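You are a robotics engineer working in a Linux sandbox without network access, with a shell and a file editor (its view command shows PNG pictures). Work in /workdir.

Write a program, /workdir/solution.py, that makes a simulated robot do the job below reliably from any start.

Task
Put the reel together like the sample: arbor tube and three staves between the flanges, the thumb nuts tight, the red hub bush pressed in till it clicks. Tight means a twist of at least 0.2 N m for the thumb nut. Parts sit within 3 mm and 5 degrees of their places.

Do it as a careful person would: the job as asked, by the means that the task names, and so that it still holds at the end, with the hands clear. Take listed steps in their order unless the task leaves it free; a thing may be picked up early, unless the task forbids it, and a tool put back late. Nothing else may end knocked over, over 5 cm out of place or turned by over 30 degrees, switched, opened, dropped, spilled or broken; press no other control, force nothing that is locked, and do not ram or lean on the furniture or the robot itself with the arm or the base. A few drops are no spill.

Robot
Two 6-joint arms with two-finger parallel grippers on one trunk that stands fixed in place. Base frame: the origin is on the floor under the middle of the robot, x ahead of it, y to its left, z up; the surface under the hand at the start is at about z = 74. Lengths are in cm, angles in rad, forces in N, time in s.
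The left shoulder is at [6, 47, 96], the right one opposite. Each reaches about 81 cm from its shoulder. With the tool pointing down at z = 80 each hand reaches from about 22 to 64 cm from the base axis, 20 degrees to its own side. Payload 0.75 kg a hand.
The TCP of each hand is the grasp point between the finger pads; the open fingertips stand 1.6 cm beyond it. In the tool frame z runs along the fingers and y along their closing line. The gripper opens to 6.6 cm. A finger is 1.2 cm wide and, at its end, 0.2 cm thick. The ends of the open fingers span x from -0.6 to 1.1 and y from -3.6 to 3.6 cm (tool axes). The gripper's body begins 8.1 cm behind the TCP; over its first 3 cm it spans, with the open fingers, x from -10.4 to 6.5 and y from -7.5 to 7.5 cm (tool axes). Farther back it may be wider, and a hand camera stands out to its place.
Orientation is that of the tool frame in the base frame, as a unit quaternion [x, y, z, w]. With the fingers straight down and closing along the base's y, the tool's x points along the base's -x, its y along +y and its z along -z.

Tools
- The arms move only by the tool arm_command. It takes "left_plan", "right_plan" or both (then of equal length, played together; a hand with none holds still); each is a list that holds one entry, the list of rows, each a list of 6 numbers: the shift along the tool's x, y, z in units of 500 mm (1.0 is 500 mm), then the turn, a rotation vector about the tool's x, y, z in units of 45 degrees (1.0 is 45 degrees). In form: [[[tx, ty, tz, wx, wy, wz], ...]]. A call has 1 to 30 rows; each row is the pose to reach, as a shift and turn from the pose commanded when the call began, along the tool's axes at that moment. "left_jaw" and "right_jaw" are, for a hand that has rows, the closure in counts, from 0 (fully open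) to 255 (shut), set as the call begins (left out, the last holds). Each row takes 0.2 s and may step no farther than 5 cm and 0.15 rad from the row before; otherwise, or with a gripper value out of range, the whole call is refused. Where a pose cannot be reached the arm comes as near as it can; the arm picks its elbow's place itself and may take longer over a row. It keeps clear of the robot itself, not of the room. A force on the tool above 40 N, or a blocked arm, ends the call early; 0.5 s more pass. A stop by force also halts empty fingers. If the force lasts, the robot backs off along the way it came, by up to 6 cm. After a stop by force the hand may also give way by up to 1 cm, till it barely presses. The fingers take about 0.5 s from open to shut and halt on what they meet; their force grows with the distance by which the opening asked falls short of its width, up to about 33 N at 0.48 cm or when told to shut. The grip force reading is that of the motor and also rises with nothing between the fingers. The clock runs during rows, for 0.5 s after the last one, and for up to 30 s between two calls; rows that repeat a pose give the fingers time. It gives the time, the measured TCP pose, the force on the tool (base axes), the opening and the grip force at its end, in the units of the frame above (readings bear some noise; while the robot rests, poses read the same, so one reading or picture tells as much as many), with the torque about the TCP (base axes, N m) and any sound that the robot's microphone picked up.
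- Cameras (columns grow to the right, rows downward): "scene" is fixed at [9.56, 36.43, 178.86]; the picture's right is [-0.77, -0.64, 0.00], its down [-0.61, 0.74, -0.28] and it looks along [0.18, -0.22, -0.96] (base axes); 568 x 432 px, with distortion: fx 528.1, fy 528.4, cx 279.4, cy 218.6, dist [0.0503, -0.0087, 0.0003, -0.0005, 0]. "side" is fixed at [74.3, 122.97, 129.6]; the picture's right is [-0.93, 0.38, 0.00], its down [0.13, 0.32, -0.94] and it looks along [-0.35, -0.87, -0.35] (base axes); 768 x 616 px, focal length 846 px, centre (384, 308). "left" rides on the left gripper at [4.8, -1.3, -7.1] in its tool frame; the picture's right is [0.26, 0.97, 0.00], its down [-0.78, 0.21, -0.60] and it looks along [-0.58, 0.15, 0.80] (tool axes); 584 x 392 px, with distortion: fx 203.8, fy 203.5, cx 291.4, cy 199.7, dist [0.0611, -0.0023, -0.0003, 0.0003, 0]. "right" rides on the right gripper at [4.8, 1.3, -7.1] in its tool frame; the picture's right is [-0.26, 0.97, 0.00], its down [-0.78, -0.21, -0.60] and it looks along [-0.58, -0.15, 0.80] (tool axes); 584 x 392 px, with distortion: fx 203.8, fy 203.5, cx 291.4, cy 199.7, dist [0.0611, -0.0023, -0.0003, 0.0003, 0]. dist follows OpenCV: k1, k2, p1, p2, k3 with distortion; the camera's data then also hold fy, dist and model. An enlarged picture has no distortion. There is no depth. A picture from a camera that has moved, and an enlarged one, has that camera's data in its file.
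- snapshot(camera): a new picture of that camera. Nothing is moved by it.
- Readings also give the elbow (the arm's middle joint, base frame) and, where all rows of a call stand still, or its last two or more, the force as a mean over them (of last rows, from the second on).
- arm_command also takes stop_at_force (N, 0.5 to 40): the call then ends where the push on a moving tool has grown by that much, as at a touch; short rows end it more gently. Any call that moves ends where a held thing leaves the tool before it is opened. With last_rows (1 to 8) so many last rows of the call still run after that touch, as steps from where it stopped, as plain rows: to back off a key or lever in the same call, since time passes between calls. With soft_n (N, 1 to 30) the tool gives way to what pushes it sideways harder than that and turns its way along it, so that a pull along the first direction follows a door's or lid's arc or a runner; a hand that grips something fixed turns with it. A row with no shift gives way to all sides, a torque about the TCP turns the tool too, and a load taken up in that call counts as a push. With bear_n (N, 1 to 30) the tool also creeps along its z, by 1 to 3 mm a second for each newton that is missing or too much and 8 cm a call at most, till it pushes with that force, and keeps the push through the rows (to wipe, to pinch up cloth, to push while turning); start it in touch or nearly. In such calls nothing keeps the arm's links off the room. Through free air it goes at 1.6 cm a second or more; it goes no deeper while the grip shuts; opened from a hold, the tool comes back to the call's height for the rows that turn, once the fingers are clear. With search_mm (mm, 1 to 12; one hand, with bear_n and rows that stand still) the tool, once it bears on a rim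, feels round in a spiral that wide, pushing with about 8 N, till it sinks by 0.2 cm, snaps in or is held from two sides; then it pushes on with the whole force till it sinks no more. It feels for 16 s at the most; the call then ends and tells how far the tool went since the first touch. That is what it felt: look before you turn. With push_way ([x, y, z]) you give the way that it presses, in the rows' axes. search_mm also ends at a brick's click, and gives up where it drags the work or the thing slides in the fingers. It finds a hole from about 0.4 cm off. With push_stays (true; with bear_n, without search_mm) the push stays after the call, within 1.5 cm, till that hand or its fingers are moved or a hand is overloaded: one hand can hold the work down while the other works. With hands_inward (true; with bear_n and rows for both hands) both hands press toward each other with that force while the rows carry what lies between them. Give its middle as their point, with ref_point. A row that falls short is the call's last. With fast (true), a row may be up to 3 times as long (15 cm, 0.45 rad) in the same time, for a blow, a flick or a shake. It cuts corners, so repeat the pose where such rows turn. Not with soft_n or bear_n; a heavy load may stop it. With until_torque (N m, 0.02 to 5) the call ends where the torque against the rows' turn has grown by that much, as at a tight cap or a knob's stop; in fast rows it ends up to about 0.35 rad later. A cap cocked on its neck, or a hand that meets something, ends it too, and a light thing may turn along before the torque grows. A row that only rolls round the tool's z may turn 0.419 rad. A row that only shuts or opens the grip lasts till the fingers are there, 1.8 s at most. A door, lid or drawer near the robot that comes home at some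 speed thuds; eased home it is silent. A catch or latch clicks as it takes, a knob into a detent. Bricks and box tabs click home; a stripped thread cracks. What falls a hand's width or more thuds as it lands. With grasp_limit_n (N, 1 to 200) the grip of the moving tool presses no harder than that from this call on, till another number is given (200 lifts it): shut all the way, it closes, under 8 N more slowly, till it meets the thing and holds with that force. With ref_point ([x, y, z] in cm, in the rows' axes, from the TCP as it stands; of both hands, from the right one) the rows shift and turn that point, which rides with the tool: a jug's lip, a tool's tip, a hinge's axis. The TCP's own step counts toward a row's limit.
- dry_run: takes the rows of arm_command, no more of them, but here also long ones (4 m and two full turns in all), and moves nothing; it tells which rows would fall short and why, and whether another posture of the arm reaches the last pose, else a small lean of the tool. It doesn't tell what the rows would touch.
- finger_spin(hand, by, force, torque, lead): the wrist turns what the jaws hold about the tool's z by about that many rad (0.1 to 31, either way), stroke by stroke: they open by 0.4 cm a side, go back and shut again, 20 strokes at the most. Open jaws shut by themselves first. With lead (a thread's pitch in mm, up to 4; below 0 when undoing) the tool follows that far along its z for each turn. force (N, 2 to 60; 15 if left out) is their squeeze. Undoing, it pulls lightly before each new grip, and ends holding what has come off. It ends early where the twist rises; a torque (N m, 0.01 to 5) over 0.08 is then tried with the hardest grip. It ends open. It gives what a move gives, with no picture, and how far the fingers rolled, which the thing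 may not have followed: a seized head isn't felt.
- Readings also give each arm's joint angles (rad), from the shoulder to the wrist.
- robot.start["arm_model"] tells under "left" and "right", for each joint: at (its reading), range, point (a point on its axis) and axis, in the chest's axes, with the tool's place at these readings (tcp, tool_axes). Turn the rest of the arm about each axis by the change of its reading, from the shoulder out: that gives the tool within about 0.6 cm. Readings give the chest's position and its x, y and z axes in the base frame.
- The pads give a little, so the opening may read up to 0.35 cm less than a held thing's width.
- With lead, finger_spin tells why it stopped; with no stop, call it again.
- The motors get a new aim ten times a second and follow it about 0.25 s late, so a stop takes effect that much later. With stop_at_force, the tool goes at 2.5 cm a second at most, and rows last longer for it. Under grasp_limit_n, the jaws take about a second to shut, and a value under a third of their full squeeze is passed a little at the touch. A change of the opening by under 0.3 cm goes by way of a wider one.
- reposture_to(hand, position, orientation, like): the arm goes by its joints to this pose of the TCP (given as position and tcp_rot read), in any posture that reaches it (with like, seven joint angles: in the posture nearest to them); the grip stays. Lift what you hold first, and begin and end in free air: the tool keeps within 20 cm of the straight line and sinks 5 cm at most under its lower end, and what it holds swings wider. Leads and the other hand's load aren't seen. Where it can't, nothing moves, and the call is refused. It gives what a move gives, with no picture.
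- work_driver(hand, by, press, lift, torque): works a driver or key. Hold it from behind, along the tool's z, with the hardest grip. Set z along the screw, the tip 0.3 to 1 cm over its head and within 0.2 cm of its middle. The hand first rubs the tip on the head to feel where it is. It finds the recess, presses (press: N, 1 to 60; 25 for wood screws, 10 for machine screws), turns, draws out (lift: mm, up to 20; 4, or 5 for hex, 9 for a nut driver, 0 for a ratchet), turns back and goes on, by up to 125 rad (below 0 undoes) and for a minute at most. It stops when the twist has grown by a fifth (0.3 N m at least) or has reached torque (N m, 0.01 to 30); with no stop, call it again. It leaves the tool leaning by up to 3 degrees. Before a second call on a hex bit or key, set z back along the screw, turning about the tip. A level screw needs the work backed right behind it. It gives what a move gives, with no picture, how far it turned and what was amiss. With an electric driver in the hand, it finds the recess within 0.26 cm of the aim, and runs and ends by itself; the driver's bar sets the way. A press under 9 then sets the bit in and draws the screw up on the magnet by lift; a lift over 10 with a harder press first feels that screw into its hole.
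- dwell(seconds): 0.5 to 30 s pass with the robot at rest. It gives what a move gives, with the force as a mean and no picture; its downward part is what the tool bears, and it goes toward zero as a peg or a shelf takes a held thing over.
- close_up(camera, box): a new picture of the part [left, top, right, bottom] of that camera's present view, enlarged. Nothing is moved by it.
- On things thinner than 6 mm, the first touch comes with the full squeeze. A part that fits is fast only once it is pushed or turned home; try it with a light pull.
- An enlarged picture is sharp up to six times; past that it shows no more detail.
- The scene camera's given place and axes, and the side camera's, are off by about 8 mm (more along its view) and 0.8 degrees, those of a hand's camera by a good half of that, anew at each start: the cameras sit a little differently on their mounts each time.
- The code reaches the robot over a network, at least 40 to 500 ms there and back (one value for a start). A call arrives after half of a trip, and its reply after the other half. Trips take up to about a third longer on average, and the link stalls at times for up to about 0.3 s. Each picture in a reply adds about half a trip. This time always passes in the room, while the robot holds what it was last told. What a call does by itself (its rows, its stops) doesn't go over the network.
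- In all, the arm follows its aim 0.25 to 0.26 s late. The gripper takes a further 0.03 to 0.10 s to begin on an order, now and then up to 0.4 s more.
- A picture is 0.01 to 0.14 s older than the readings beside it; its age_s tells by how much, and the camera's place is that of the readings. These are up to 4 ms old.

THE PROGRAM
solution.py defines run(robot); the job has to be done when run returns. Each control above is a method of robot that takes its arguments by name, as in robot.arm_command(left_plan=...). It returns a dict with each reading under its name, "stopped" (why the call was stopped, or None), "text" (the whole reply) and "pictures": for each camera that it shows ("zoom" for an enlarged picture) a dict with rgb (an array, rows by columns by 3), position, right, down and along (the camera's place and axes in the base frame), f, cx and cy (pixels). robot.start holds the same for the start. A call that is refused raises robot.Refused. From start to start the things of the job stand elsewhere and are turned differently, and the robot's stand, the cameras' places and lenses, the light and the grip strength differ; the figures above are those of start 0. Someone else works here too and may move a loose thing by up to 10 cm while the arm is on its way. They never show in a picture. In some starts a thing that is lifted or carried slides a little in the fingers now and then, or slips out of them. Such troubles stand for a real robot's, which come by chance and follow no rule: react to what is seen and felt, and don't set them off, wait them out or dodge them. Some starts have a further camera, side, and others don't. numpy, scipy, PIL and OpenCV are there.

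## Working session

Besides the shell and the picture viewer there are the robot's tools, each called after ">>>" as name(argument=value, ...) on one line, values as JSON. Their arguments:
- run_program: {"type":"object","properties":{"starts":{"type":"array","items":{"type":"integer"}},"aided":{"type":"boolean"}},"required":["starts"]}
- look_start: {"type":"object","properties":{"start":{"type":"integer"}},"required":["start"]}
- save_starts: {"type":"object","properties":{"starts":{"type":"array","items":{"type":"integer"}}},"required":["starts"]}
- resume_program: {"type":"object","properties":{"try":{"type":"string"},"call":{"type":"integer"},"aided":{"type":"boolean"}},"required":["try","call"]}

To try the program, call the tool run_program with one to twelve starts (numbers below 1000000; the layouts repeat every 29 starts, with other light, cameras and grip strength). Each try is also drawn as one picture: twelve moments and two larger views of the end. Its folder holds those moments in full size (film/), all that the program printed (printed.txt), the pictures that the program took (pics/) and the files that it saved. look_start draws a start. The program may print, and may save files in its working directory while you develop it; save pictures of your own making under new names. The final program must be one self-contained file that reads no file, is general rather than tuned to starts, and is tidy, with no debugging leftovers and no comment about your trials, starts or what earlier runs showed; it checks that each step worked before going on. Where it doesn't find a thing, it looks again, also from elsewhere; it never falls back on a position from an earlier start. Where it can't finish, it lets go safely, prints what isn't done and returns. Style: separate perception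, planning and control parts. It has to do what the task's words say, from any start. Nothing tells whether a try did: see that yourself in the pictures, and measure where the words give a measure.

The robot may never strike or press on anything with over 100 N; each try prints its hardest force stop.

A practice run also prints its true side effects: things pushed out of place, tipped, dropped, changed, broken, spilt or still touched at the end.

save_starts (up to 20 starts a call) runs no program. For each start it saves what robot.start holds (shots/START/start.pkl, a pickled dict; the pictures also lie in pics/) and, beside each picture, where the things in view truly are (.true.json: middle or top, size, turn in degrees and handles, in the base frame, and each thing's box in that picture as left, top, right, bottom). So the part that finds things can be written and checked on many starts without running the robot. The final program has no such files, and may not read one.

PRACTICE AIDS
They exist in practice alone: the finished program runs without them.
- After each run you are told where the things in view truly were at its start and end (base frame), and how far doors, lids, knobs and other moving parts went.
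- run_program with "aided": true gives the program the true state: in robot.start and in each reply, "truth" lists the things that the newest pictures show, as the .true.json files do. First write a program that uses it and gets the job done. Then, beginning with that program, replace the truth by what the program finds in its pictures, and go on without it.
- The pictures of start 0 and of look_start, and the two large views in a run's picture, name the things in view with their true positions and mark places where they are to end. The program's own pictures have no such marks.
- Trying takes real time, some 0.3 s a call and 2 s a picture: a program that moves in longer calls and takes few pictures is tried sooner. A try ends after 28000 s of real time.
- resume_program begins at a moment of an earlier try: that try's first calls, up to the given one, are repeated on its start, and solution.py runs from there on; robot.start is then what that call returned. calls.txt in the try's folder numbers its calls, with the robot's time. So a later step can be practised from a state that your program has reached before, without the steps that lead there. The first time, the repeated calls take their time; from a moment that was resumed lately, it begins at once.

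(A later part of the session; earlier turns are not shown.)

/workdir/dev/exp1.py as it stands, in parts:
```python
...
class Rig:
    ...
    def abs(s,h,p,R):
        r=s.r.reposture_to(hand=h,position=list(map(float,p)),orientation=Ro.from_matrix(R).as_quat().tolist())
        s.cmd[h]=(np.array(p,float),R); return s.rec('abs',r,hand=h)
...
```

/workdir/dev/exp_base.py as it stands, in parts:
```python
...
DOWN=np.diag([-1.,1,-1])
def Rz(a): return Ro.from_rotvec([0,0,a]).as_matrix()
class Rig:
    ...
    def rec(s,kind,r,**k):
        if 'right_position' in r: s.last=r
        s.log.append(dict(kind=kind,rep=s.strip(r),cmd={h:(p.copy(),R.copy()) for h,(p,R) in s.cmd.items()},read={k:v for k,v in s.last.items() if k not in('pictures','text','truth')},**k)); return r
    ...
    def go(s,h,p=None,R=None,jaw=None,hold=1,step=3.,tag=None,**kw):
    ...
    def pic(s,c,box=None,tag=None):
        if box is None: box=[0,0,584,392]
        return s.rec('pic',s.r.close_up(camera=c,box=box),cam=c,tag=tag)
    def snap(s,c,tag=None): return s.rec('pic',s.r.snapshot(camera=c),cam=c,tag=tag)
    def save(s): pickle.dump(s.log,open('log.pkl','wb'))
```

```bash
cd /workdir; cat > dev/kin0.py <<'E'
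import numpy as np, pickle, cv2
from scipy.spatial.transform import Rotation as Ro
np.set_printoptions(precision=3,suppress=True,linewidth=220)
class Kin:
    def __init__(s,m,chest=(0,0,96)):
        k=[0,1,3,4,5,6]
        s.at=np.array(m['at'])[k]; s.pt=np.array(m['point'])[k]+chest; s.ax=np.array(m['axis'])[k]; s.ax/=np.linalg.norm(s.ax,axis=1)[:,None]
        s.p=np.array(m['tcp'])+chest; s.R=Ro.from_matrix(np.array(m['tool_axes']).T).as_matrix()
    def fk(s,q,full=False):
        R=np.eye(3);t=np.zeros(3);P=[];A=[]
        for i in range(6):
            P.append(R@s.pt[i]+t);A.append(R@s.ax[i])
            Ri=Ro.from_rotvec(s.ax[i]*(q[i]-s.at[i])).as_matrix()
            t=t+R@(s.pt[i]-Ri@s.pt[i]); R=R@Ri
        if full: return R@s.p+t,R@s.R,np.array(P),np.array(A)
        return R@s.p+t,R@s.R
    def ik(s,p,R,q):
        q=np.array(q,float)
        for _ in range(30):
            p0,R0,P,A=s.fk(q,True)
            J=np.r_[np.cross(A,p0-P).T,A.T]
            e=np.r_[p-p0,Ro.from_matrix(R@R0.T).as_rotvec()]
            d=np.linalg.solve(J,e); q+=d*min(1,0.4/max(abs(d).max(),1e-9))
            if abs(d).max()<1e-7: break
        return q
def q6(r,h): return np.array(r[h+'_joint angles'])[[0,1,3,4,5,6]]
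E
cat > dev/an1.py <<'E'
import sys; from kin0 import *
L=pickle.load(open(sys.argv[1]+'/log.pkl','rb'))
K={h:Kin(L[0]['rep']['arm_model'][h]) for h in('left','right')}
for e in L[1:]:
    if e['kind']=='pic': continue
    h=e['hand']; r=e['rep']; q=q6(r,h); p,R=e['cmd'][h]
    qc=K[h].ik(p,R,q)
    print(h[0],str(e.get('tag')).ljust(16),'dp',(np.array(r[h+'_position'])-p).round(2),'dq',((q-qc)*1000).round().astype(int),'fk',(K[h].fk(q)[0]-r[h+'_position']).round(2),r[h+'_wrist_force'],r[h+'_wrist_torque'],r[h+'_grip_width'], 'STOP' if r['stopped'] else '')
E
python3 dev/an1.py runs/006_start18 | sed 's/  */ /g'
```

```text
l None dp [ 0.17 -0.18 -0.61] dq [ 4 22 -2 2 0 3] fk [ 0.02 -0.04 0.02] [3.4, -0.3, 0.8] [-0.06, -0.02, 0.09] 6.6 
r None dp [ 0.06 0.12 -1.04] dq [ 0 27 -2 -1 4 8] fk [ 0.03 -0.03 0.02] [4.0, 3.5, 1.1] [-0.04, 0.0, -0.06] 6.6 
r None dp [-0.59 -0.93 -0.85] dq [ -5 -51 126 0 -44 36] fk [ 0.02 -0.01 0.02] [-2.0, -1.9, 0.7] [0.04, 0.0, -0.08] 6.6 
r None dp [-0.56 -0.87 -0.77] dq [ -5 -45 115 0 -38 36] fk [-0.01 -0.06 -0.06] [-1.2, -1.9, -0.7] [-0.01, 0.0, -0.06] 6.6 
r ('t', 0, 0.2) dp [-0.68 -0.83 -0.77] dq [ -2 -32 83 0 -27 35] fk [0.02 0. 0.05] [-0.7, -1.0, 0.5] [-0.03, 0.07, -0.06] 6.6 
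r ('t', 0, 0.4) dp [-0.88 -0.83 -0.79] dq [ 0 -24 68 0 -20 38] fk [0.03 0.01 0.01] [-0.5, 0.3, 0.3] [-0.02, -0.01, -0.08] 6.6 
r ('t', 0, 0.6) dp [-1.03 -0.76 -1.93] dq [ 2 15 28 0 -7 36] fk [ 0.02 -0.02 0.01] [0.5, 1.0, -2.4] [-0.01, 0.03, -0.04] 6.6 
r ('t', 0, 0.9) dp [-1.41 -0.84 -2.12] dq [ 6 30 0 0 13 40] fk [ 0.03 -0.01 0.06] [0.7, 1.4, -1.3] [0.02, 0.04, -0.05] 6.6 
r ('t', 0, 1.2) dp [-1.58 -0.92 -2.34] dq [ 7 33 0 0 12 40] fk [-0.02 -0.01 0.07] [0.1, 0.8, -2.6] [-0.04, 0.05, -0.03] 6.6 
r ('t', 0, 1.0) dp [-1.38 -0.91 -2.25] dq [ 5 34 0 0 11 38] fk [-0.01 -0.01 -0.05] [1.0, 0.4, -1.6] [-0.03, 0.05, -0.02] 6.6 
r ('t', 0, 0.8) dp [-1.32 -1.09 -1.64] dq [ 3 3 39 0 3 36] fk [-0.02 0.03 0.06] [-1.2, -1.0, 0.7] [0.04, -0.04, -0.06] 6.6 
r ('t', 0, 0.6) dp [-1.15 -1.09 -2.21] dq [ 0 -36 137 0 -57 33] fk [0.01 0.02 0.06] [6.1, 5.6, -0.8] [-0.03, 0.08, 0.05] 6.6 
r ('t', 0, 0.4) dp [-1.15 -1.12 -2.27] dq [ 0 107 -148 0 88 31] fk [-0.02 -0.01 -0.02] [7.0, 6.3, -0.9] [-0.04, 0.05, 0.05] 6.6 
r ('t', 0, 0.2) dp [-1.06 -1.13 -2.2 ] dq [ -1 89 -111 0 67 30] fk [ 0.01 0.01 -0.05] [7.5, 5.9, -0.2] [-0.01, 0.03, 0.05] 6.6 
r ('t', 0, 0) dp [-1.11 -1.06 -2.26] dq [ 0 -274 623 0 -302 31] fk [-0.01 -0.01 -0.03] [7.5, 7.6, 1.0] [-0.04, 0.06, 0.05] 6.6 
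r ('t', 0, -0.3) dp [-1.14 -1.17 -2.2 ] dq [ -1 -71 208 0 -93 32] fk [ 0.04 -0.01 0. ] [7.8, 7.5, 0.9] [0.01, 0.09, 0.03] 6.6 
r ('t', 0, -0.6) dp [-1.09 -1.14 -2.25] dq [ 0 -343 761 0 -373 29] fk [-0.04 0.03 -0. ] [8.6, 7.3, -1.0] [-0.06, 0.07, 0.06] 6.6 
r ('t', 0, 0) dp [-1.42 -0.84 -0.85] dq [ 7 -310 643 0 -308 36] fk [-0.01 0.03 0.07] [-6.8, -6.7, -1.6] [0.02, -0.04, -0.07] 6.6 
r ('t', 1, 0.2) dp [-1.33 -0.97 -0.87] dq [ 5 54 -89 0 62 34] fk [-0.02 0.04 -0. ] [-5.7, -6.3, -0.7] [0.03, -0.03, -0.02] 6.6 
r ('t', 1, 0.4) dp [-1.21 -1.03 -0.91] dq [ 3 82 -144 0 90 31] fk [-0.03 0.01 -0.02] [-5.4, -5.5, -1.0] [0.04, -0.05, 0.01] 6.6 
r ('t', 1, 0.6) dp [-1.13 -1.18 -0.89] dq [ 0 11 0 0 17 29] fk [-0.05 0.02 -0.06] [-4.8, -4.9, -0.8] [0.03, -0.03, 0.04] 6.6 
r ('t', 1, 0.9) dp [-1.02 -1.16 -0.87] dq [-1 9 0 0 16 29] fk [-0.03 -0.01 0.01] [-1.6, -2.3, 0.7] [0.07, -0.04, 0.03] 6.6 
r ('t', 1, 1.2) dp [-1.12 -1.28 -2.01] dq [-2 29 0 0 9 29] fk [ 0.01 -0. -0.03] [1.6, 1.9, -1.0] [-0.05, 0.03, 0.0] 6.6 
r ('t', 1, 1.0) dp [-1.2 -1.13 -2.29] dq [ 0 34 0 0 12 31] fk [ 0.02 -0.02 -0.01] [1.6, 0.6, -1.9] [-0.06, 0.0, 0.05] 6.6 
r ('t', 1, 0.8) dp [-1.23 -0.97 -1.64] dq [ 3 -1 50 0 -8 34] fk [-0.01 -0.04 -0.07] [-0.1, 0.2, -0.2] [0.06, -0.05, -0.01] 6.6 
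r ('t', 1, 0.6) dp [-1.34 -0.87 -2.24] dq [ 5 -27 120 0 -48 36] fk [ 0.03 -0.01 0.03] [5.6, 5.3, -0.2] [-0.03, 0.03, -0.02] 6.6 
r ('t', 1, 0.4) dp [-1.46 -0.76 -2.24] dq [ 8 -250 573 0 -277 38] fk [ 0.04 -0.03 0.01] [6.8, 6.4, 0.3] [0.01, 0.03, 0.0] 6.6 
r ('t', 1, 0.2) dp [-1.4 -0.77 -2.23] dq [ 8 89 -114 0 69 40] fk [-0.01 0.02 0.02] [7.6, 7.6, 0.9] [-0.04, 0.04, -0.06] 6.6 
r ('t', 1, 0) dp [-1.42 -0.76 -2.24] dq [ 7 -276 624 0 -304 40] fk [ 0.03 -0.01 0. ] [7.0, 7.6, 0.6] [-0.05, 0.03, -0.04] 6.6 
r ('t', 1, -0.3) dp [-1.47 -0.74 -2.15] dq [ 7 48 -33 0 30 40] fk [ 0.07 -0.06 -0. ] [8.0, 8.1, 1.2] [-0.04, 0.05, -0.08] 6.6 
r ('t', 1, -0.6) dp [-1.51 -0.75 -2.08] dq [ 10 49 -37 0 32 42] fk [0. 0.06 0.01] [7.8, 8.8, 0.4] [-0.04, 0.03, -0.05] 6.6 
r ('t', 1, 0) dp [-1.29 -1.16 -0.8 ] dq [ 2 -320 664 0 -315 35] fk [-0.07 0.02 -0.09] [-4.6, -4.9, -0.1] [0.01, -0.03, 0.0] 6.6 
r ('t', 2, 0.2) dp [-1.25 -1.05 -0.78] dq [ 2 38 -61 0 49 35] fk [-0.02 -0. 0. ] [-6.3, -6.2, -1.1] [0.02, -0.02, 0.02] 6.6 
r ('t', 2, 0.4) dp [-1.26 -1.06 -0.81] dq [ 2 48 -80 0 59 35] fk [-0.01 0. -0.04] [-6.9, -6.7, -1.4] [0.04, -0.01, 0.0] 6.6 
r ('t', 2, 0.6) dp [-1.25 -1.08 -0.9 ] dq [ 2 53 -86 0 60 35] fk [-0.02 0.03 -0.03] [-6.3, -6.8, -0.7] [0.03, -0.01, 0.02] 6.6 
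r ('t', 2, 0.9) dp [-1.23 -1.04 -0.98] dq [ 2 -292 613 0 -293 35] fk [-0.01 0.02 -0.02] [-3.9, -4.0, -0.3] [0.04, -0.03, 0.03] 6.6 
r ('t', 2, 1.2) dp [-1.25 -1.06 -0.87] dq [ 2 -292 608 0 -291 35] fk [-0. 0.02 -0.02] [-6.2, -5.6, -1.2] [0.05, -0.02, -0.02] 6.6 
r ('t', 2, 1.0) dp [-1.13 -0.95 -0.82] dq [ 2 81 -145 0 89 35] fk [-0.05 -0.01 -0.03] [1.1, 0.5, 1.2] [-0.05, 0.03, 0.03] 6.6 
r ('t', 2, 0.8) dp [-1.14 -0.94 -1.15] dq [ 2 -283 598 0 -290 35] fk [0.01 0.03 0.08] [2.5, 2.4, 0.1] [-0.06, 0.07, 0.01] 6.6 
r ('t', 2, 0.6) dp [-1.15 -0.94 -1.41] dq [ 2 -274 593 0 -287 35] fk [-0.01 -0.01 -0.04] [4.6, 4.4, 1.2] [-0.03, 0.03, 0.0] 6.6 
r ('t', 2, 0.4) dp [-1.16 -0.95 -1.6 ] dq [ 2 73 -102 0 66 35] fk [-0.03 -0.02 0.02] [6.1, 4.4, 0.9] [-0.03, 0.03, 0.01] 6.6 
r ('t', 2, 0.2) dp [-1.18 -0.97 -1.89] dq [ 2 72 -89 0 58 35] fk [-0. 0. -0.02] [7.5, 5.5, 1.1] [-0.04, 0.02, 0.02] 6.6 
r ('t', 2, 0) dp [-1.24 -1.01 -2.08] dq [ 2 -283 631 0 -306 35] fk [0.02 0.01 0.04] [2.7, 1.8, -0.8] [-0.01, -0.03, -0.01] 6.6 
r ('t', 2, -0.3) dp [-1.25 -1.04 -2.22] dq [ 2 -282 636 0 -308 35] fk [0. 0.01 0.01] [5.4, 5.3, -0.9] [0.01, 0.01, -0.02] 6.6 
r ('t', 2, -0.6) dp [-1.22 -1.02 -2.28] dq [ 2 -285 646 0 -314 35] fk [-0.03 -0.01 -0.03] [7.8, 7.2, 1.1] [-0.06, 0.01, 0.0] 6.6 
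r ('t', 2, 0) dp [-1.33 -1.09 -2.1 ] dq [ 2 -291 647 0 -310 35] fk [ 0.01 -0.01 0.08] [-1.3, -1.8, -1.8] [0.02, -0.04, 0.0] 6.6 
r ('r', 0, 0.01) dp [-1.22 -1.01 -2.24] dq [ 5 -280 632 -8 -305 34] fk [-0. 0. 0.04] [7.5, 7.1, 0.5] [-0.08, 0.01, -0.01] 6.6 
r ('r', 0, 0.02) dp [-1.35 -0.88 -2.28] dq [ 7 -41 150 -5 -64 38] fk [-0. -0. 0.04] [7.5, 7.8, 0.6] [-0.06, -0.04, 0.0] 6.6 
r ('r', 0, 0.04) dp [-1.4 -0.83 -2.21] dq [ 8 33 0 -4 12 40] fk [-0.01 -0.01 0. ] [7.7, 8.1, 0.3] [-0.08, 0.01, -0.08] 6.6 
r ('r', 0, 0.03) dp [-1.51 -0.97 -2.02] dq [ 6 29 -3 3 15 37] fk [0.02 0.05 0.11] [-2.7, -2.5, -2.1] [0.03, -0.03, 0.0] 6.6 
r ('r', 0, 0.02) dp [-1.31 -0.99 -0.89] dq [ 3 -194 409 2 -189 32] fk [-0.01 0.04 0.05] [-6.0, -6.7, -1.0] [0.08, -0.06, 0.03] 6.6 
r ('r', 0, 0.01) dp [-1.16 -1.11 -0.88] dq [ 1 -322 667 -3 -323 30] fk [0.03 0.01 0.06] [-6.8, -7.0, -1.5] [0.07, 0.02, 0.03] 6.6 
r ('r', 0, 0) dp [-1.12 -1.14 -0.87] dq [ 0 -308 643 -2 -308 33] fk [-0.01 0.01 -0.03] [-6.4, -7.1, -0.9] [0.07, -0.03, 0.06] 6.6 
r ('r', 0, -0.02) dp [-1.05 -1.16 -0.94] dq [ -2 -299 624 6 -304 35] fk [-0.03 0.04 -0. ] [1.6, 0.6, 1.3] [-0.04, 0.07, 0.08] 6.6 
r ('r', 0, 0) dp [-1.21 -1.04 -2.18] dq [ 2 -282 634 0 -308 33] fk [-0.02 0.03 0.05] [7.7, 8.0, 0.9] [-0.05, -0.01, 0.0] 6.6 
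r ('r', 1, 0.01) dp [-1.28 -0.97 -2.15] dq [ 5 68 -73 -2 42 35] fk [-0.03 0.02 -0.04] [6.6, 6.8, -0.1] [-0.01, -0.02, 0.04] 6.6 
r ('r', 1, 0.02) dp [-1.44 -0.87 -0.86] dq [ 7 -304 630 -1 -305 29] fk [-0.01 0.03 0.06] [-6.7, -6.5, -1.0] [0.02, -0.07, -0.03] 6.6 
r ('r', 1, 0.04) dp [-1.47 -0.81 -0.96] dq [ 8 10 0 2 16 33] fk [-0.03 0.02 0.06] [-2.1, -1.1, -0.4] [-0.05, 0.02, -0.03] 6.6 
r ('r', 1, 0.03) dp [-1.36 -0.93 -2.2 ] dq [ 3 32 0 0 10 35] fk [ 0.05 -0.06 0.03] [6.6, 6.1, 0.0] [-0.02, 0.09, -0.05] 6.6 
r ('r', 1, 0.02) dp [-1.33 -1.02 -2.26] dq [ 3 107 -147 3 89 35] fk [-0.04 0.02 -0.04] [6.2, 6.8, -0.2] [-0.01, 0.1, -0.02] 6.6 
r ('r', 1, 0.01) dp [-1.17 -1.07 -2.19] dq [ 1 89 -110 2 69 33] fk [-0.03 0.01 -0.1 ] [7.3, 7.6, 0.0] [-0.05, 0.07, 0.04] 6.6 
r ('r', 1, 0) dp [-1.17 -1.12 -2.24] dq [ 0 -287 646 2 -314 33] fk [-0.04 0.02 0.02] [7.3, 7.2, 0.0] [-0.02, 0.06, 0.04] 6.6 
r ('r', 1, -0.02) dp [-1.23 -1.24 -1.98] dq [ -1 -273 607 3 -293 34] fk [0.03 0. 0.06] [-1.1, -2.5, -2.2] [0.04, -0.03, 0.02] 6.6 
r ('r', 1, 0) dp [-1.31 -0.98 -0.88] dq [ 3 -317 658 0 -317 33] fk [ 0.02 -0.02 0.03] [-7.2, -7.4, -0.9] [0.02, -0.07, 0.01] 6.6 
r ('r', 2, 0.01) dp [-1.31 -0.98 -0.85] dq [ 3 -304 633 0 -299 39] fk [ 0.01 -0.02 -0.04] [-6.6, -6.1, -1.0] [0.03, -0.02, -0.07] 6.6 
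r ('r', 2, 0.02) dp [-1.31 -0.98 -1.8 ] dq [ 3 -298 653 0 -319 36] fk [ 0.03 0. -0. ] [6.6, 5.5, 1.2] [-0.08, 0.0, -0.06] 6.6 
r ('r', 2, 0.04) dp [-1.37 -1.02 -1.78] dq [ 3 -299 654 0 -315 40] fk [ 0.03 -0.02 0.01] [0.5, 0.6, -0.8] [-0.01, 0.06, -0.08] 6.6 
r ('r', 2, 0.03) dp [-1.33 -1.01 -1.32] dq [ 3 -303 644 0 -309 30] fk [0.03 0.01 0.08] [-5.3, -4.0, -0.9] [0.04, -0.03, 0.01] 6.6 
r ('r', 2, 0.02) dp [-1.33 -0.95 -1.04] dq [ 3 -303 638 2 -304 23] fk [ 0.01 -0.01 0. ] [-3.2, -2.9, -0.4] [-0.04, -0.05, 0.03] 6.6 
r ('r', 2, 0.01) dp [-1.25 -0.95 -1. ] dq [ 3 -304 636 0 -306 27] fk [0.01 0.01 0.02] [-5.9, -6.0, -0.6] [0.05, 0.01, 0.05] 6.6 
r ('r', 2, 0) dp [-1.26 -0.93 -1.58] dq [ 3 -299 647 0 -318 29] fk [ 0.03 -0. 0.01] [3.9, 3.3, 0.3] [-0.07, -0.01, 0.03] 6.6 
r ('r', 2, -0.02) dp [-1.32 -0.97 -1.26] dq [ 3 -303 643 2 -309 22] fk [0.01 0.02 0.08] [-5.2, -5.3, -1.1] [0.01, -0.07, 0.05] 6.6 
r ('r', 2, 0) dp [-1.27 -0.91 -0.85] dq [ 3 -304 631 3 -302 36] fk [-0.01 0.01 0.02] [-4.6, -6.1, -0.7] [0.0, -0.06, -0.06] 6.6 
r None dp [-1.25 -0.9 -0.86] dq [ 3 -302 630 3 -301 36] fk [-0.02 0.01 -0.03] [-4.1, -4.3, -0.3] [-0.03, -0.02, -0.04] 6.6 
r None dp [-1.24 -0.9 -0.88] dq [ 3 -302 630 3 -301 36] fk [-0.03 0.01 -0.01] [-3.1, -3.4, -0.6] [-0.03, -0.03, 0.01] 6.6 
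r None dp [-1.23 -0.9 -0.9 ] dq [ 3 43 -68 3 50 35] fk [-0.02 0.03 0.07] [-2.9, -2.4, 0.2] [-0.01, -0.01, -0.03] 6.6 
r ('roll', -0.8) dp [-1.29 -0.94 -1.02] dq [ 4 -301 632 2 -301 25] fk [-0.02 0. 0.02] [-5.3, -6.2, -0.8] [0.04, -0.11, 0.01] 6.6 
r ('roll', -0.3) dp [-1.17 -0.93 -0.88] dq [ 3 44 -68 -1 49 36] fk [ 0.02 -0.01 -0.03] [-1.5, -1.9, -0.1] [0.02, -0.03, -0.06] 6.6 
r ('roll', 0.3) dp [-1.15 -0.87 -0.94] dq [ 2 45 -69 0 49 39] fk [-0. -0.07 -0.03] [2.7, 2.8, 1.4] [-0.03, 0.01, -0.06] 6.6 
r ('roll', 0.8) dp [-1.32 -1.04 -2.05] dq [ 2 -291 647 0 -312 42] fk [ 0.03 -0.03 0.03] [0.6, 0.0, -1.4] [0.03, -0.05, -0.06] 6.6 
r ('roll', 1.3) dp [-1.14 -1.03 -1.8 ] dq [ 3 -291 639 -5 -313 41] fk [-0.03 0.03 0.01] [6.1, 6.5, 0.6] [-0.03, 0.05, -0.06] 6.6 
r ('roll', 1.8) dp [-1.25 -0.97 -1.94] dq [ 3 -291 644 1 -315 35] fk [-0.01 0.02 0. ] [6.7, 6.2, 1.1] [0.02, 0.06, -0.04] 6.6 
r ('roll', 2.3) dp [-1.24 -1. -2.02] dq [ 3 -290 646 -1 -314 35] fk [-0.03 -0.02 -0. ] [6.9, 6.1, -0.1] [-0.05, 0.06, -0.07] 6.6 
r ('roll', 2.8) dp [-1.26 -1. -2.21] dq [ 3 -291 652 1 -320 36] fk [-0.02 0.02 0.03] [2.2, 2.5, -1.7] [0.01, -0.06, -0.06] 6.6 
r ('roll', 2.3) dp [-1.28 -0.97 -1.17] dq [ 3 -298 628 1 -300 27] fk [0.03 0.03 0.11] [-5.4, -6.1, -1.7] [-0.01, -0.06, 0.07] 6.6 
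r ('roll', 1.3) dp [-1.21 -1.06 -1.94] dq [ 3 -291 646 -3 -314 29] fk [-0.04 0.03 -0.05] [7.3, 6.6, -1.3] [0.0, 0.07, 0.05] 6.6 
r ('roll', 0.3) dp [-1.23 -0.92 -1.46] dq [ 3 -296 638 2 -309 29] fk [-0.04 -0. 0.02] [-0.8, -1.4, -0.7] [0.01, -0.09, 0.07] 6.6 
r None dp [-1.23 -0.92 -1.44] dq [ 3 -296 638 2 -309 29] fk [-0.04 -0. -0. ] [-0.6, -1.1, -1.3] [0.03, -0.08, 0.07] 6.6 
r None dp [-1.28 -0.91 -1.58] dq [ 3 -294 640 3 -309 29] fk [-0.04 -0.03 -0.03] [4.4, 4.4, 0.4] [-0.09, 0.04, -0.05] 5.02 
r None dp [-1.31 -0.95 -2.01] dq [ 2 -294 653 3 -319 29] fk [ 0.02 -0.05 -0.02] [6.4, 6.3, 0.8] [-0.04, 0.06, -0.01] 3.51 
r None dp [-1.36 -1.01 -1.7 ] dq [ 2 -298 647 3 -310 29] fk [ 0.03 -0.02 0.08] [-3.2, -2.6, -1.3] [0.07, 0.01, 0.03] 1.9 
r None dp [-1.32 -0.98 -1.42] dq [ 2 -298 641 3 -308 29] fk [ 0.03 -0.01 0.01] [-4.7, -4.2, -1.3] [0.05, 0.0, 0.0] 0.0 
r None dp [-1.33 -0.99 -1.37] dq [ 3 -301 646 3 -308 29] fk [-0.04 -0.01 -0.05] [-4.9, -3.9, -1.0] [0.07, -0.04, -0.02] 6.59 
r None dp [-1.05 -0.61 -1.19] dq [ 13 -5 48 -5 -12 50] fk [-0. -0.01 0.05] [4.0, 3.5, -0.6] [-0.06, 0.05, -0.07] 6.59 
r None dp [-1.66 -0.51 -0.09] dq [ 15 -37 66 3 -19 44] fk [-0.02 -0.02 -0.06] [0.6, 0.4, 1.3] [-0.05, 0.0, -0.06] 6.59 
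r None dp [-1.7 -1.08 -0.74] dq [ -1 -66 148 -1 -58 35] fk [ 0.03 -0.03 -0.03] [-6.1, -4.1, -0.4] [0.04, -0.04, -0.05] 6.59 
r None dp [-0.97 -0.58 -0.92] dq [ 12 -16 61 1 -23 37] fk [-0.05 -0.01 0. ] [-3.3, -7.0, -0.2] [0.03, 0.02, 0.06] 6.59 
r None dp [-2.05 -0.68 -0.83] dq [17 9 0 -3 9 96] fk [ 0.03 -0.04 -0.01] [-3.1, -2.7, 0.5] [-0.01, -0.01, -0.05] 6.59 
r None dp [-6.16 -3.69 -1.24] dq [ 30 -67 143 0 -45 2775] fk [ 0.04 -0.05 0.01] [-1.6, -0.8, 0.2] [-0.06, 0.0, -0.06] 6.59 
r None dp [ 5.73 7.09 -16.74] dq [ 12 651 -656 -3 45 -43] fk [ 0.04 -0.04 0.02] [-0.9, -1.2, -0.7] [-0.01, 0.03, 0.04] 6.59 
r None dp [-2.27 2.28 -6.48] dq [ 52 228 -244 3 47 402] fk [ 0.06 -0.03 -0.04] [-2.7, -2.8, -0.2] [-0.04, -0.05, -0.04] 6.59 
r None dp [-10.97 8.55 -5.51] dq [ 458 -61 259 0 -183 805] fk [ 0.04 -0. -0.04] [3.6, 2.2, 0.3] [0.02, 0.0, 0.02] 6.59 
l None dp [-1.66 5.44 0.84] dq [-42 -34 0 -2 48 75] fk [0.04 0.02 0.04] [-1.9, 2.2, 0.1] [-0.01, -0.04, 0.1] 6.6 
l ('roll', -0.8) dp [-2.73 6.46 -3.13] dq [ -42 37 0 -1 97 -394] fk [ 0.03 0.07 -0.02] [4.2, -5.1, -0.3] [0.03, 0.01, 0.05] 6.6 STOP
l ('roll', -0.3) dp [-2.84 6.57 -2.56] dq [ -42 28 0 1 108 -395] fk [ 0.04 -0. -0.05] [-8.0, 9.2, -1.5] [-0.03, -0.01, 0.04] 6.6 
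l ('roll', 0.3) dp [-2.66 6.39 -1.55] dq [ -42 10 0 0 98 -395] fk [ 0.04 0.03 -0.05] [-5.1, 5.4, -1.1] [-0.05, -0.03, 0.06] 6.6 
l ('roll', 0.8) dp [-2.69 6.44 -2.68] dq [ -42 28 0 0 94 -395] fk [0.04 0.01 0.06] [5.7, -5.0, 0.0] [0.11, 0.03, 0.08] 6.6 
l ('roll', 1.3) dp [-2.67 6.46 -2.89] dq [ -42 33 0 -2 95 -392] fk [ 0.02 0.03 -0.03] [6.0, -6.8, -1.1] [0.1, 0.03, 0.09] 6.6 
l ('roll', 1.8) dp [-2.7 6.55 -3.17] dq [ -42 38 0 -1 99 -395] fk [-0.01 0. -0.02] [5.2, -5.6, -0.8] [0.01, 0.05, 0.05] 6.6 
l ('roll', 2.3) dp [-2.62 6.44 -2.77] dq [ -42 30 0 -2 87 -396] fk [0.05 0.01 0.01] [4.8, -7.0, -0.7] [-0.01, 0.0, 0.03] 6.6 
l ('roll', 2.8) dp [-2.61 6.36 -2.16] dq [ -42 20 0 1 95 -396] fk [ 0. 0.05 -0. ] [3.4, -3.4, 0.9] [0.04, -0.01, 0.1] 6.6 
l ('roll', 2.3) dp [-2.63 6.34 -2.23] dq [ -42 20 0 3 95 -406] fk [0.01 0.02 0.07] [3.7, -4.3, 0.7] [0.06, 0.0, -0.04] 6.6 
l ('roll', 1.3) dp [-2.63 6.43 -1.53] dq [ -42 9 0 -2 101 -406] fk [0.01 0.04 0. ] [-3.8, 4.5, -0.2] [-0.06, -0.02, -0.07] 6.6 
l ('roll', 0.3) dp [-2.65 6.45 -2.65] dq [ -42 28 0 -2 93 -411] fk [0.05 0.01 0.03] [5.8, -5.2, -0.6] [0.02, 0.03, -0.05] 6.6 
l None dp [-2.65 6.45 -2.63] dq [ -42 29 0 -2 94 -411] fk [ 0.03 0.03 -0.05] [3.9, -5.0, 0.0] [0.07, 0.04, -0.1] 6.6 
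l None dp [-2.67 6.46 -2.6 ] dq [ -42 27 0 0 94 -408] fk [ 0.03 -0.02 0.03] [5.8, -4.5, -1.1] [0.05, 0.01, -0.03] 5.02 
l None dp [-2.71 6.46 -2.86] dq [ -42 31 0 0 95 -408] fk [0.02 0.03 0.04] [5.6, -5.7, -0.4] [0.09, 0.01, -0.07] 3.5 
l None dp [-2.73 6.46 -3.02] dq [ -42 35 0 0 90 -404] fk [ 0.05 0.02 -0.04] [6.6, -7.2, 0.1] [0.07, 0.02, 0.02] 1.9 
l None dp [-2.64 6.5 -2.11] dq [ -42 19 0 -3 98 -404] fk [ 0.03 0. -0.02] [3.2, -2.2, 0.9] [0.07, 0.0, -0.02] 0.02 
l None dp [-2.75 6.49 -2.99] dq [ -42 35 0 0 92 -404] fk [ 0.04 0.03 -0.04] [6.0, -5.9, -0.3] [0.05, 0.01, 0.01] 6.56 
l None dp [ 1.29 10.71 -0.34] dq [-176 -172 286 -2 -4 -534] fk [0.02 0.03 0.01] [2.6, -3.6, 0.1] [0.04, 0.03, 0.03] 6.56 
l None dp [2.98 9.17 0.43] dq [-199 -50 73 -19 71 -547] fk [-0.03 -0. -0.03] [-0.1, 0.7, 1.2] [-0.01, 0.02, 0.05] 6.56 
l None dp [ 1.03 3.75 -1.23] dq [ -56 62 -80 -20 110 -417] fk [-0.02 -0.02 0.04] [-5.7, 3.4, 0.5] [0.02, -0.06, 0.05] 6.56 
l None dp [-4.38 13.65 -0.93] dq [ -44 -640 1241 27 -485 -417] fk [-0.03 -0.01 0.02] [2.3, -5.2, -1.4] [0.02, 0.04, -0.04] 6.56 
l None dp [-4.37 6.93 -1.91] dq [ -22 18 0 5 94 -375] fk [-0.03 0.01 -0.03] [-4.8, 5.4, -0.3] [-0.03, 0.02, 0.09] 6.56 
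l None dp [-7.72 9.28 2.63] dq [ -6 -69 0 3 117 2002] fk [ 0. -0.03 -0.06] [-17.5, 19.9, 6.0] [-0.04, 0.02, 0.07] 6.56 
l None dp [ 4.02 -1.47 -14.03] dq [ -39 374 -249 3 -40 -782] fk [ 0. -0.01 0.02] [-12.7, 13.9, 6.1] [0.06, -0.01, -0.09] 6.56 
l None dp [-3.74 3.27 -5.9 ] dq [ 9 83 0 3 5 -327] fk [-0.02 -0. 0. ] [0.0, 0.1, 2.0] [0.06, 0.04, -0.04] 6.56 
```

View /workdir/runs/006_start18/film.png

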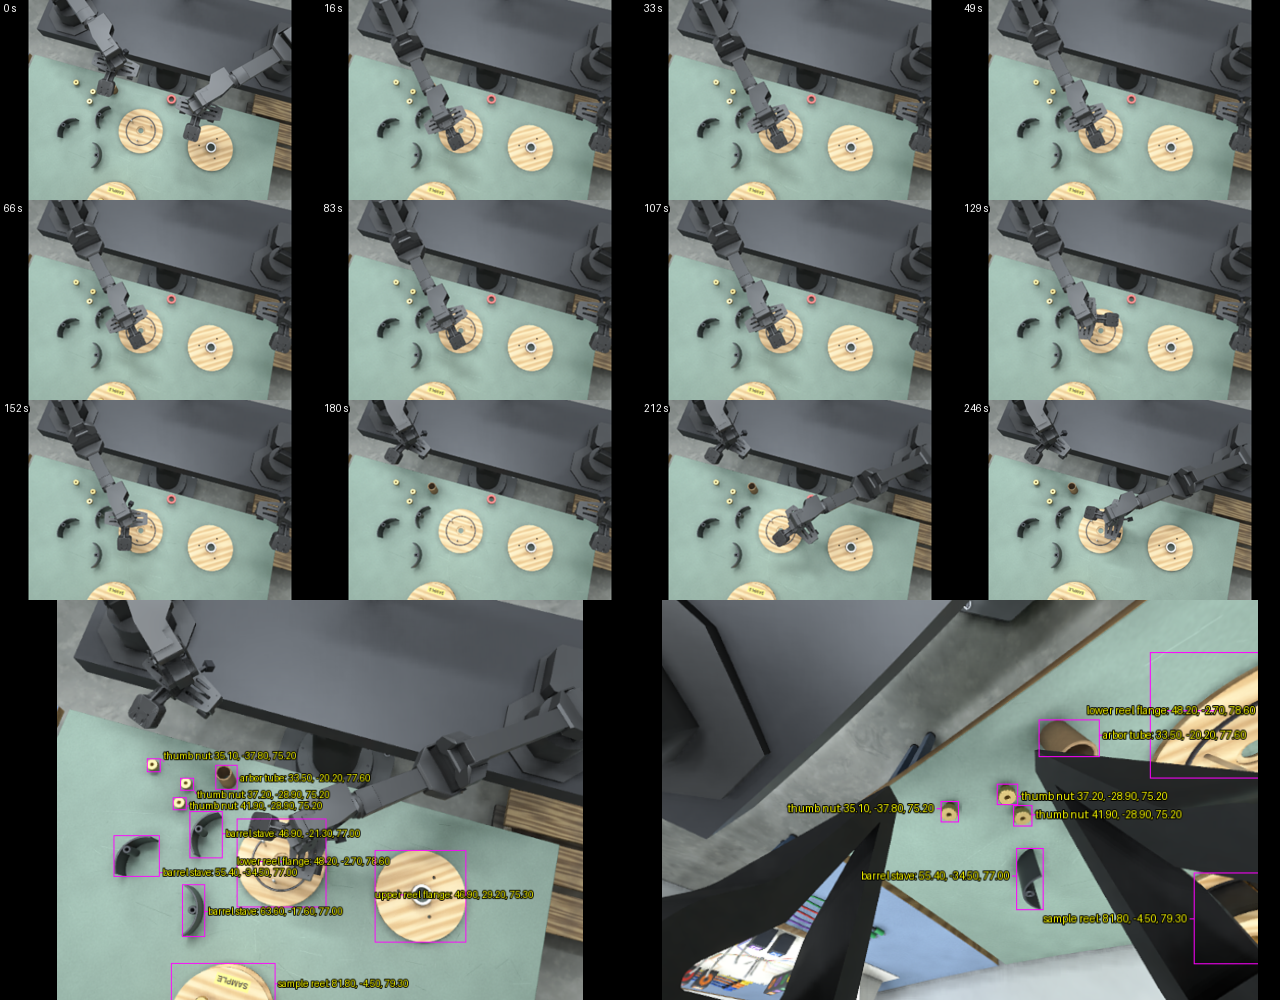

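```bash
cd /workdir; cat > dev/reach.py <<'E'
import json,glob; from kin0 import *
for s in range(29):
    th={}
    for f in glob.glob(f'shots/{s}/pics/*.true.json'):
        for t in json.load(open(f))['things']: th[(t['name'],tuple(t['centre']))]=t
    d=pickle.load(open(f'shots/{s}/start.pkl','rb'))
    S={h:np.array(d['arm_model'][h]['point']) for h in('left','right')}
    o=''
    for k in sorted(th):
        c=np.array(k[1]); dl,dr=[np.linalg.norm(c[:2]-S[h][1][:2]) for h in('left','right')]
        n=k[0].split()[0][0].upper()
        if n=='S': continue
        o+=f' {n}:'+(f'{dl:.0f}/{dr:.0f}' if n in 'LHA' else f'{dl:.0f}' if n=='U' else f'{dr:.0f}')
        if n=='B': 
            a=np.degrees(np.arctan2(c[1]+47,c[0]-6)); o+=f"({(th[k]['yaw']-a+180)%360-180:.0f})"
    P=S['right']
    print(s,S['left'][1][:2],P[1][:2],o)
print(np.linalg.norm(P[3]-P[1]),np.linalg.norm(P[5]-P[3]),np.linalg.norm(P[5]-d['arm_model']['right']['tcp']))
for h in('left','right'):
    K=Kin(d['arm_model'][h]); print(K.fk(np.zeros(6),True))
    for q3 in np.arange(2.0,3.11,0.1):
        p,R,P,A=K.fk([0,0,q3,0,0,0],True); print(round(q3,2),round(np.linalg.norm(P[4]-P[1]),2),end='; ')
E
python3 dev/reach.py
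```

```text
0 [ 6. 47.] [  6. -47.]  A:60/41 B:47(-145) B:40(-75) B:62(-124) H:29/75 L:52/67 T:35 T:42 T:48 U:30
1 [ 6. 47.] [  6. -47.]  A:60/49 B:60(161) B:58(-100) B:59(-100) H:43/68 L:58/74 T:36 T:44 T:49 U:44
2 [ 6. 47.] [  6. -47.]  A:66/44 B:44(-90) B:59(-142) B:59(-112) H:37/68 L:60/67 T:28 T:40 T:45 U:43
3 [ 6. 47.] [  6. -47.]  A:75/50 B:43(-115) B:50(-143) B:67(-117) H:49/64 L:66/68 T:48 T:34 T:39 U:46
4 [ 6. 47.] [  6. -47.]  A:58/52 B:60(-137) B:57(-133) B:68(-15) H:41/73 L:57/76 T:44 T:50 T:45 U:51
5 [ 6. 47.] [  6. -47.]  A:82/55 B:52(-105) B:67(8) B:63(-128) H:47/75 L:65/69 T:38 T:43 T:50 U:58
6 [ 6. 47.] [  6. -47.]  A:78/42 B:53(-110) B:54(-120) B:63(-126) H:43/64 L:66/64 T:28 T:32 T:39 U:46
7 [ 6. 47.] [  6. -47.]  A:71/44 B:41(-128) B:52(-104) B:58(-107) H:49/60 L:63/68 T:39 T:37 T:42 U:51
8 [ 6. 47.] [  6. -47.]  A:68/40 B:47(-141) B:53(113) B:61(-114) H:53/55 L:66/62 T:34 T:34 T:42 U:44
9 [ 6. 47.] [  6. -47.]  A:68/42 B:46(-8) B:55(-97) B:57(-108) H:52/58 L:71/61 T:36 T:34 T:42 U:50
10 [ 6. 47.] [  6. -47.]  A:80/40 B:50(-137) B:52(-126) B:62(-154) H:41/66 L:70/64 T:35 T:37 T:39 U:50
11 [ 6. 47.] [  6. -47.]  A:72/33 B:44(-140) B:44(28) B:56(-7) H:40/61 L:61/53 T:26 T:24 T:32 U:38
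12 [ 6. 47.] [  6. -47.]  A:73/42 B:52(61) B:54(97) B:65(-111) H:38/74 L:66/65 T:34 T:38 T:43 U:48
13 [ 6. 47.] [  6. -47.]  A:75/37 B:36(-28) B:47(42) B:51(-108) H:56/52 L:73/62 T:25 T:36 T:36 U:55
14 [ 6. 47.] [  6. -47.]  A:61/54 B:53(-112) B:65(-105) B:64(-127) H:38/75 L:55/79 T:44 T:60 T:47 U:42
15 [ 6. 47.] [  6. -47.]  A:64/48 B:49(-113) B:59(-133) B:59(-70) H:33/75 L:54/68 T:41 T:39 T:41 U:43
16 [ 6. 47.] [  6. -47.]  A:65/46 B:44(-82) B:53(-123) B:63(-101) H:39/70 L:66/66 T:27 T:39 T:46 U:53
17 [ 6. 47.] [  6. -47.]  A:79/38 B:46(31) B:43(-125) B:55(-105) H:37/68 L:58/54 T:31 T:20 T:27 U:44
18 [ 6. 47.] [  6. -47.]  A:73/38 B:48(-133) B:51(-129) B:65(79) H:47/59 L:65/61 T:31 T:36 T:40 U:45
19 [ 6. 47.] [  6. -47.]  A:64/48 B:44(-58) B:65(-140) B:61(-93) H:42/81 L:60/70 T:39 T:36 T:50 U:54
20 [ 6. 47.] [  6. -47.]  A:62/49 B:41(-86) B:54(-116) B:51(-130) H:47/62 L:63/66 T:32 T:37 T:34 U:45
21 [ 6. 47.] [  6. -47.]  A:78/45 B:49(-119) B:47(-0) B:60(-122) H:46/64 L:67/65 T:28 T:37 T:39 U:48
22 [ 6. 47.] [  6. -47.]  A:65/49 B:48(-109) B:56(-108) B:52(-111) H:52/62 L:67/67 T:28 T:34 T:42 U:51
23 [ 6. 47.] [  6. -47.]  A:64/42 B:32(-112) B:47(-99) B:60(-115) H:51/53 L:70/57 T:22 T:28 T:35 U:51
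24 [ 6. 47.] [  6. -47.]  A:71/39 B:37(61) B:56(-135) B:56(-127) H:48/60 L:67/62 T:30 T:40 T:43 U:50
25 [ 6. 47.] [  6. -47.]  A:61/48 B:50(-80) B:67(-21) B:63(-115) H:28/78 L:49/69 T:45 T:54 T:39 U:49
26 [ 6. 47.] [  6. -47.]  A:53/45 B:43(-121) B:52(-135) B:60(-132) H:32/69 L:57/63 T:36 T:30 T:34 U:41
27 [ 6. 47.] [  6. -47.]  A:72/55 B:47(-113) B:58(-120) B:66(-111) H:39/75 L:56/64 T:45 T:41 T:37 U:40
28 [ 6. 47.] [  6. -47.]  A:67/38 B:34(-90) B:46(-148) B:54(-118) H:37/68 L:67/64 T:30 T:32 T:40 U:49
30.585096043661526 29.995501329366043 19.97456883139158
(array([ 11.974,  47.002, 175.975]), array([[ 1.   ,  0.001, -0.001],
       [-0.001,  1.   ,  0.   ],
       [ 0.001, -0.   ,  1.   ]]), array([[  6.   ,  47.   ,  91.2  ],
       [  6.   ,  47.   ,  96.   ],
       [ 11.961,  47.003, 125.999],
       [ 11.958,  47.   , 145.995],
       [ 11.966,  47.   , 156.001],
       [ 11.975,  47.002, 166.473]]), array([[ 0.,  0., -1.],
       [ 0.,  1.,  0.],
       [ 0.,  1., -0.],
       [-0.,  0., -1.],
       [ 0.,  1., -0.],
       [-0., -0., -1.]]))
2.0 37.57; 2.1 35.15; 2.2 32.64; 2.3 30.05; 2.4 27.38; 2.5 24.64; 2.6 21.85; 2.7 19.0; 2.8 16.1; 2.9 13.16; 3.0 10.19; 3.1 7.2; (array([ 11.955, -46.999, 175.969]), array([[ 1.   , -0.001, -0.001],
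       [ 0.001,  1.   ,  0.   ],
       [ 0.001, -0.   ,  1.   ]]), array([[  6.   , -47.   ,  91.19 ],
       [  6.   , -47.   ,  96.   ],
       [ 11.958, -47.005, 125.999],
       [ 11.958, -47.001, 145.999],
       [ 11.958, -47.002, 155.995],
       [ 11.956, -47.004, 166.467]]), array([[ 0.,  0.,  1.],
       [ 0.,  1.,  0.],
       [ 0.,  1., -0.],
       [ 0., -0.,  1.],
       [ 0.,  1., -0.],
       [ 0.,  0.,  1.]]))
2.0 37.57; 2.1 35.14; 2.2 32.63; 2.3 30.04; 2.4 27.38; 2.5 24.64; 2.6 21.85; 2.7 19.0; 2.8 16.1; 2.9 13.16; 3.0 10.2; 3.1 7.2; 
```

```bash
cd /workdir; cat dev/exp_base.py > solution.py; cat >> solution.py <<'E'
def run(robot):
    g=Rig(robot)
    try: body(g,robot)
    finally: g.save()
def body(g,robot):
    L=np.array([t for t in robot.start['truth'] if t['name'].startswith('lower')][0]['centre']); L[2]=74
    g.abs('left',[30,30,105],DOWN); g.go('left',[38,45,102])
    g.abs('right',[28,-16,102],DOWN)
    for h,sg in (('right',-1),('left',1)):
        S=np.array([6,47*sg,74]); u=(L-S)/np.linalg.norm(L-S); az=np.arctan2(u[1],u[0]); w=np.array([-u[1],u[0],0])
        g.go(h,S+u*50+[0,0,15],Rz(az)@DOWN)
        g.go(h,hold=3)
        p0,R0=g.cmd[h]
        if h=='right':
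            for k in range(4): g.rec('dwell',robot.dwell(seconds=1.5),hand=h,tag='dwell')
            for ax in range(3):
                e=[u,w,np.array([0,0,1])][ax]
                for v in (0.2,0.4,0.6,0.9,1.5,1.2,1.0,0.8,0.6,0.4,0.2,0,-0.6,0):
                    g.go(h,p0+e*v,tag=('t',ax,v)); g.pic(h,tag='hyst')
            for ax in range(3):
                e=[u,w,np.array([0,0,1])][ax]
                for v in (0.02,0.04,0.03,0.02,0,-0.02,0):
                    g.go(h,p0,Ro.from_rotvec(e*v).as_matrix()@R0,tag=('r',ax,v)); g.pic(h,tag='hyst')
        for a in (-0.6,-1.2,-1.8,-2.4,-1.2,0,0.6,1.2,1.8,2.4,1.2,0):
            g.go(h,p0,Rz(az+a)@DOWN,tag=('roll',a),hold=2); g.pic(h,tag='roll')
        for j in (0,60,120,180,255,0):
            g.go(h,jaw=j,hold=4); g.pic(h,tag='jaw'); g.snap(h,tag='jawsnap'); g.pic(h,[190,110,400,250],tag='jawzoom')
        for r,s,z,lean,side,a in ((40,0,15,0,0,0),(30,0,15,0,0,0),(35,10,22,0,0,-0.5),(42,-10,13,0,0,0.6),(56,0,13,0,0,0),(56,0,15,0.4,0,0),(52,0,15,0.4,0,1.5),(52,0,15,0,0.3,1.5),(52,0,15,0,-0.3,0),(50,0,15,-0.2,0,-1),(45,0,25,0,0,0)):
            g.go(h,S+u*r+w*s+[0,0,z],Ro.from_rotvec(-w*lean+u*side).as_matrix()@Rz(az+a)@DOWN,hold=2,tag='tour'); g.pic(h,tag='tour')
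        g.go(h,[38,45*sg,102],DOWN)
E
cp solution.py dev/exp2.py
```

```text
(no output)
```

>>> run_program(starts=[17], aided=true)

```text
start 17: the program ran to its end; ended at 229 s after 279 calls; force stops 0; side effects: none; picture: runs/007_start17/film.png
truly, at the start (base frame, cm): lower reel flange middle [36.0, -2.1, 78.6], turned -94.0 degrees; arbor tube middle [37.7, -25.6, 77.6], turned -124.0 degrees; upper reel flange middle [45.3, 26.8, 75.3], turned -55.0 degrees; barrel stave middle [52.9, -19.1, 77.0], turned -74.0 degrees; barrel stave middle [48.0, -28.9, 77.0], turned 54.0 degrees; barrel stave middle [48.7, -41.6, 77.0], turned -118.0 degrees; hub bush middle [27.5, 17.1, 75.2], turned -94.0 degrees; thumb nut middle [25.2, -22.9, 75.2], turned -102.0 degrees; thumb nut middle [28.6, -32.9, 75.2], turned -127.0 degrees; thumb nut middle [25.6, -42.4, 75.2], turned 1.0 degrees
truly, at the end (base frame, cm): lower reel flange middle [36.0, -2.1, 78.6], turned -94.0 degrees; arbor tube middle [37.7, -25.6, 77.6], turned -124.0 degrees; upper reel flange middle [45.3, 26.8, 75.3], turned -55.0 degrees; barrel stave middle [52.9, -19.1, 77.0], turned -74.0 degrees; barrel stave middle [48.0, -28.9, 77.0], turned 54.0 degrees; barrel stave middle [48.7, -41.6, 77.0], turned -118.0 degrees; hub bush middle [27.5, 17.1, 75.2], turned -94.0 degrees; thumb nut middle [25.2, -22.9, 75.2], turned -102.0 degrees; thumb nut middle [28.6, -32.9, 75.2], turned -127.0 degrees; thumb nut middle [25.6, -42.4, 75.2], turned 1.0 degrees
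```

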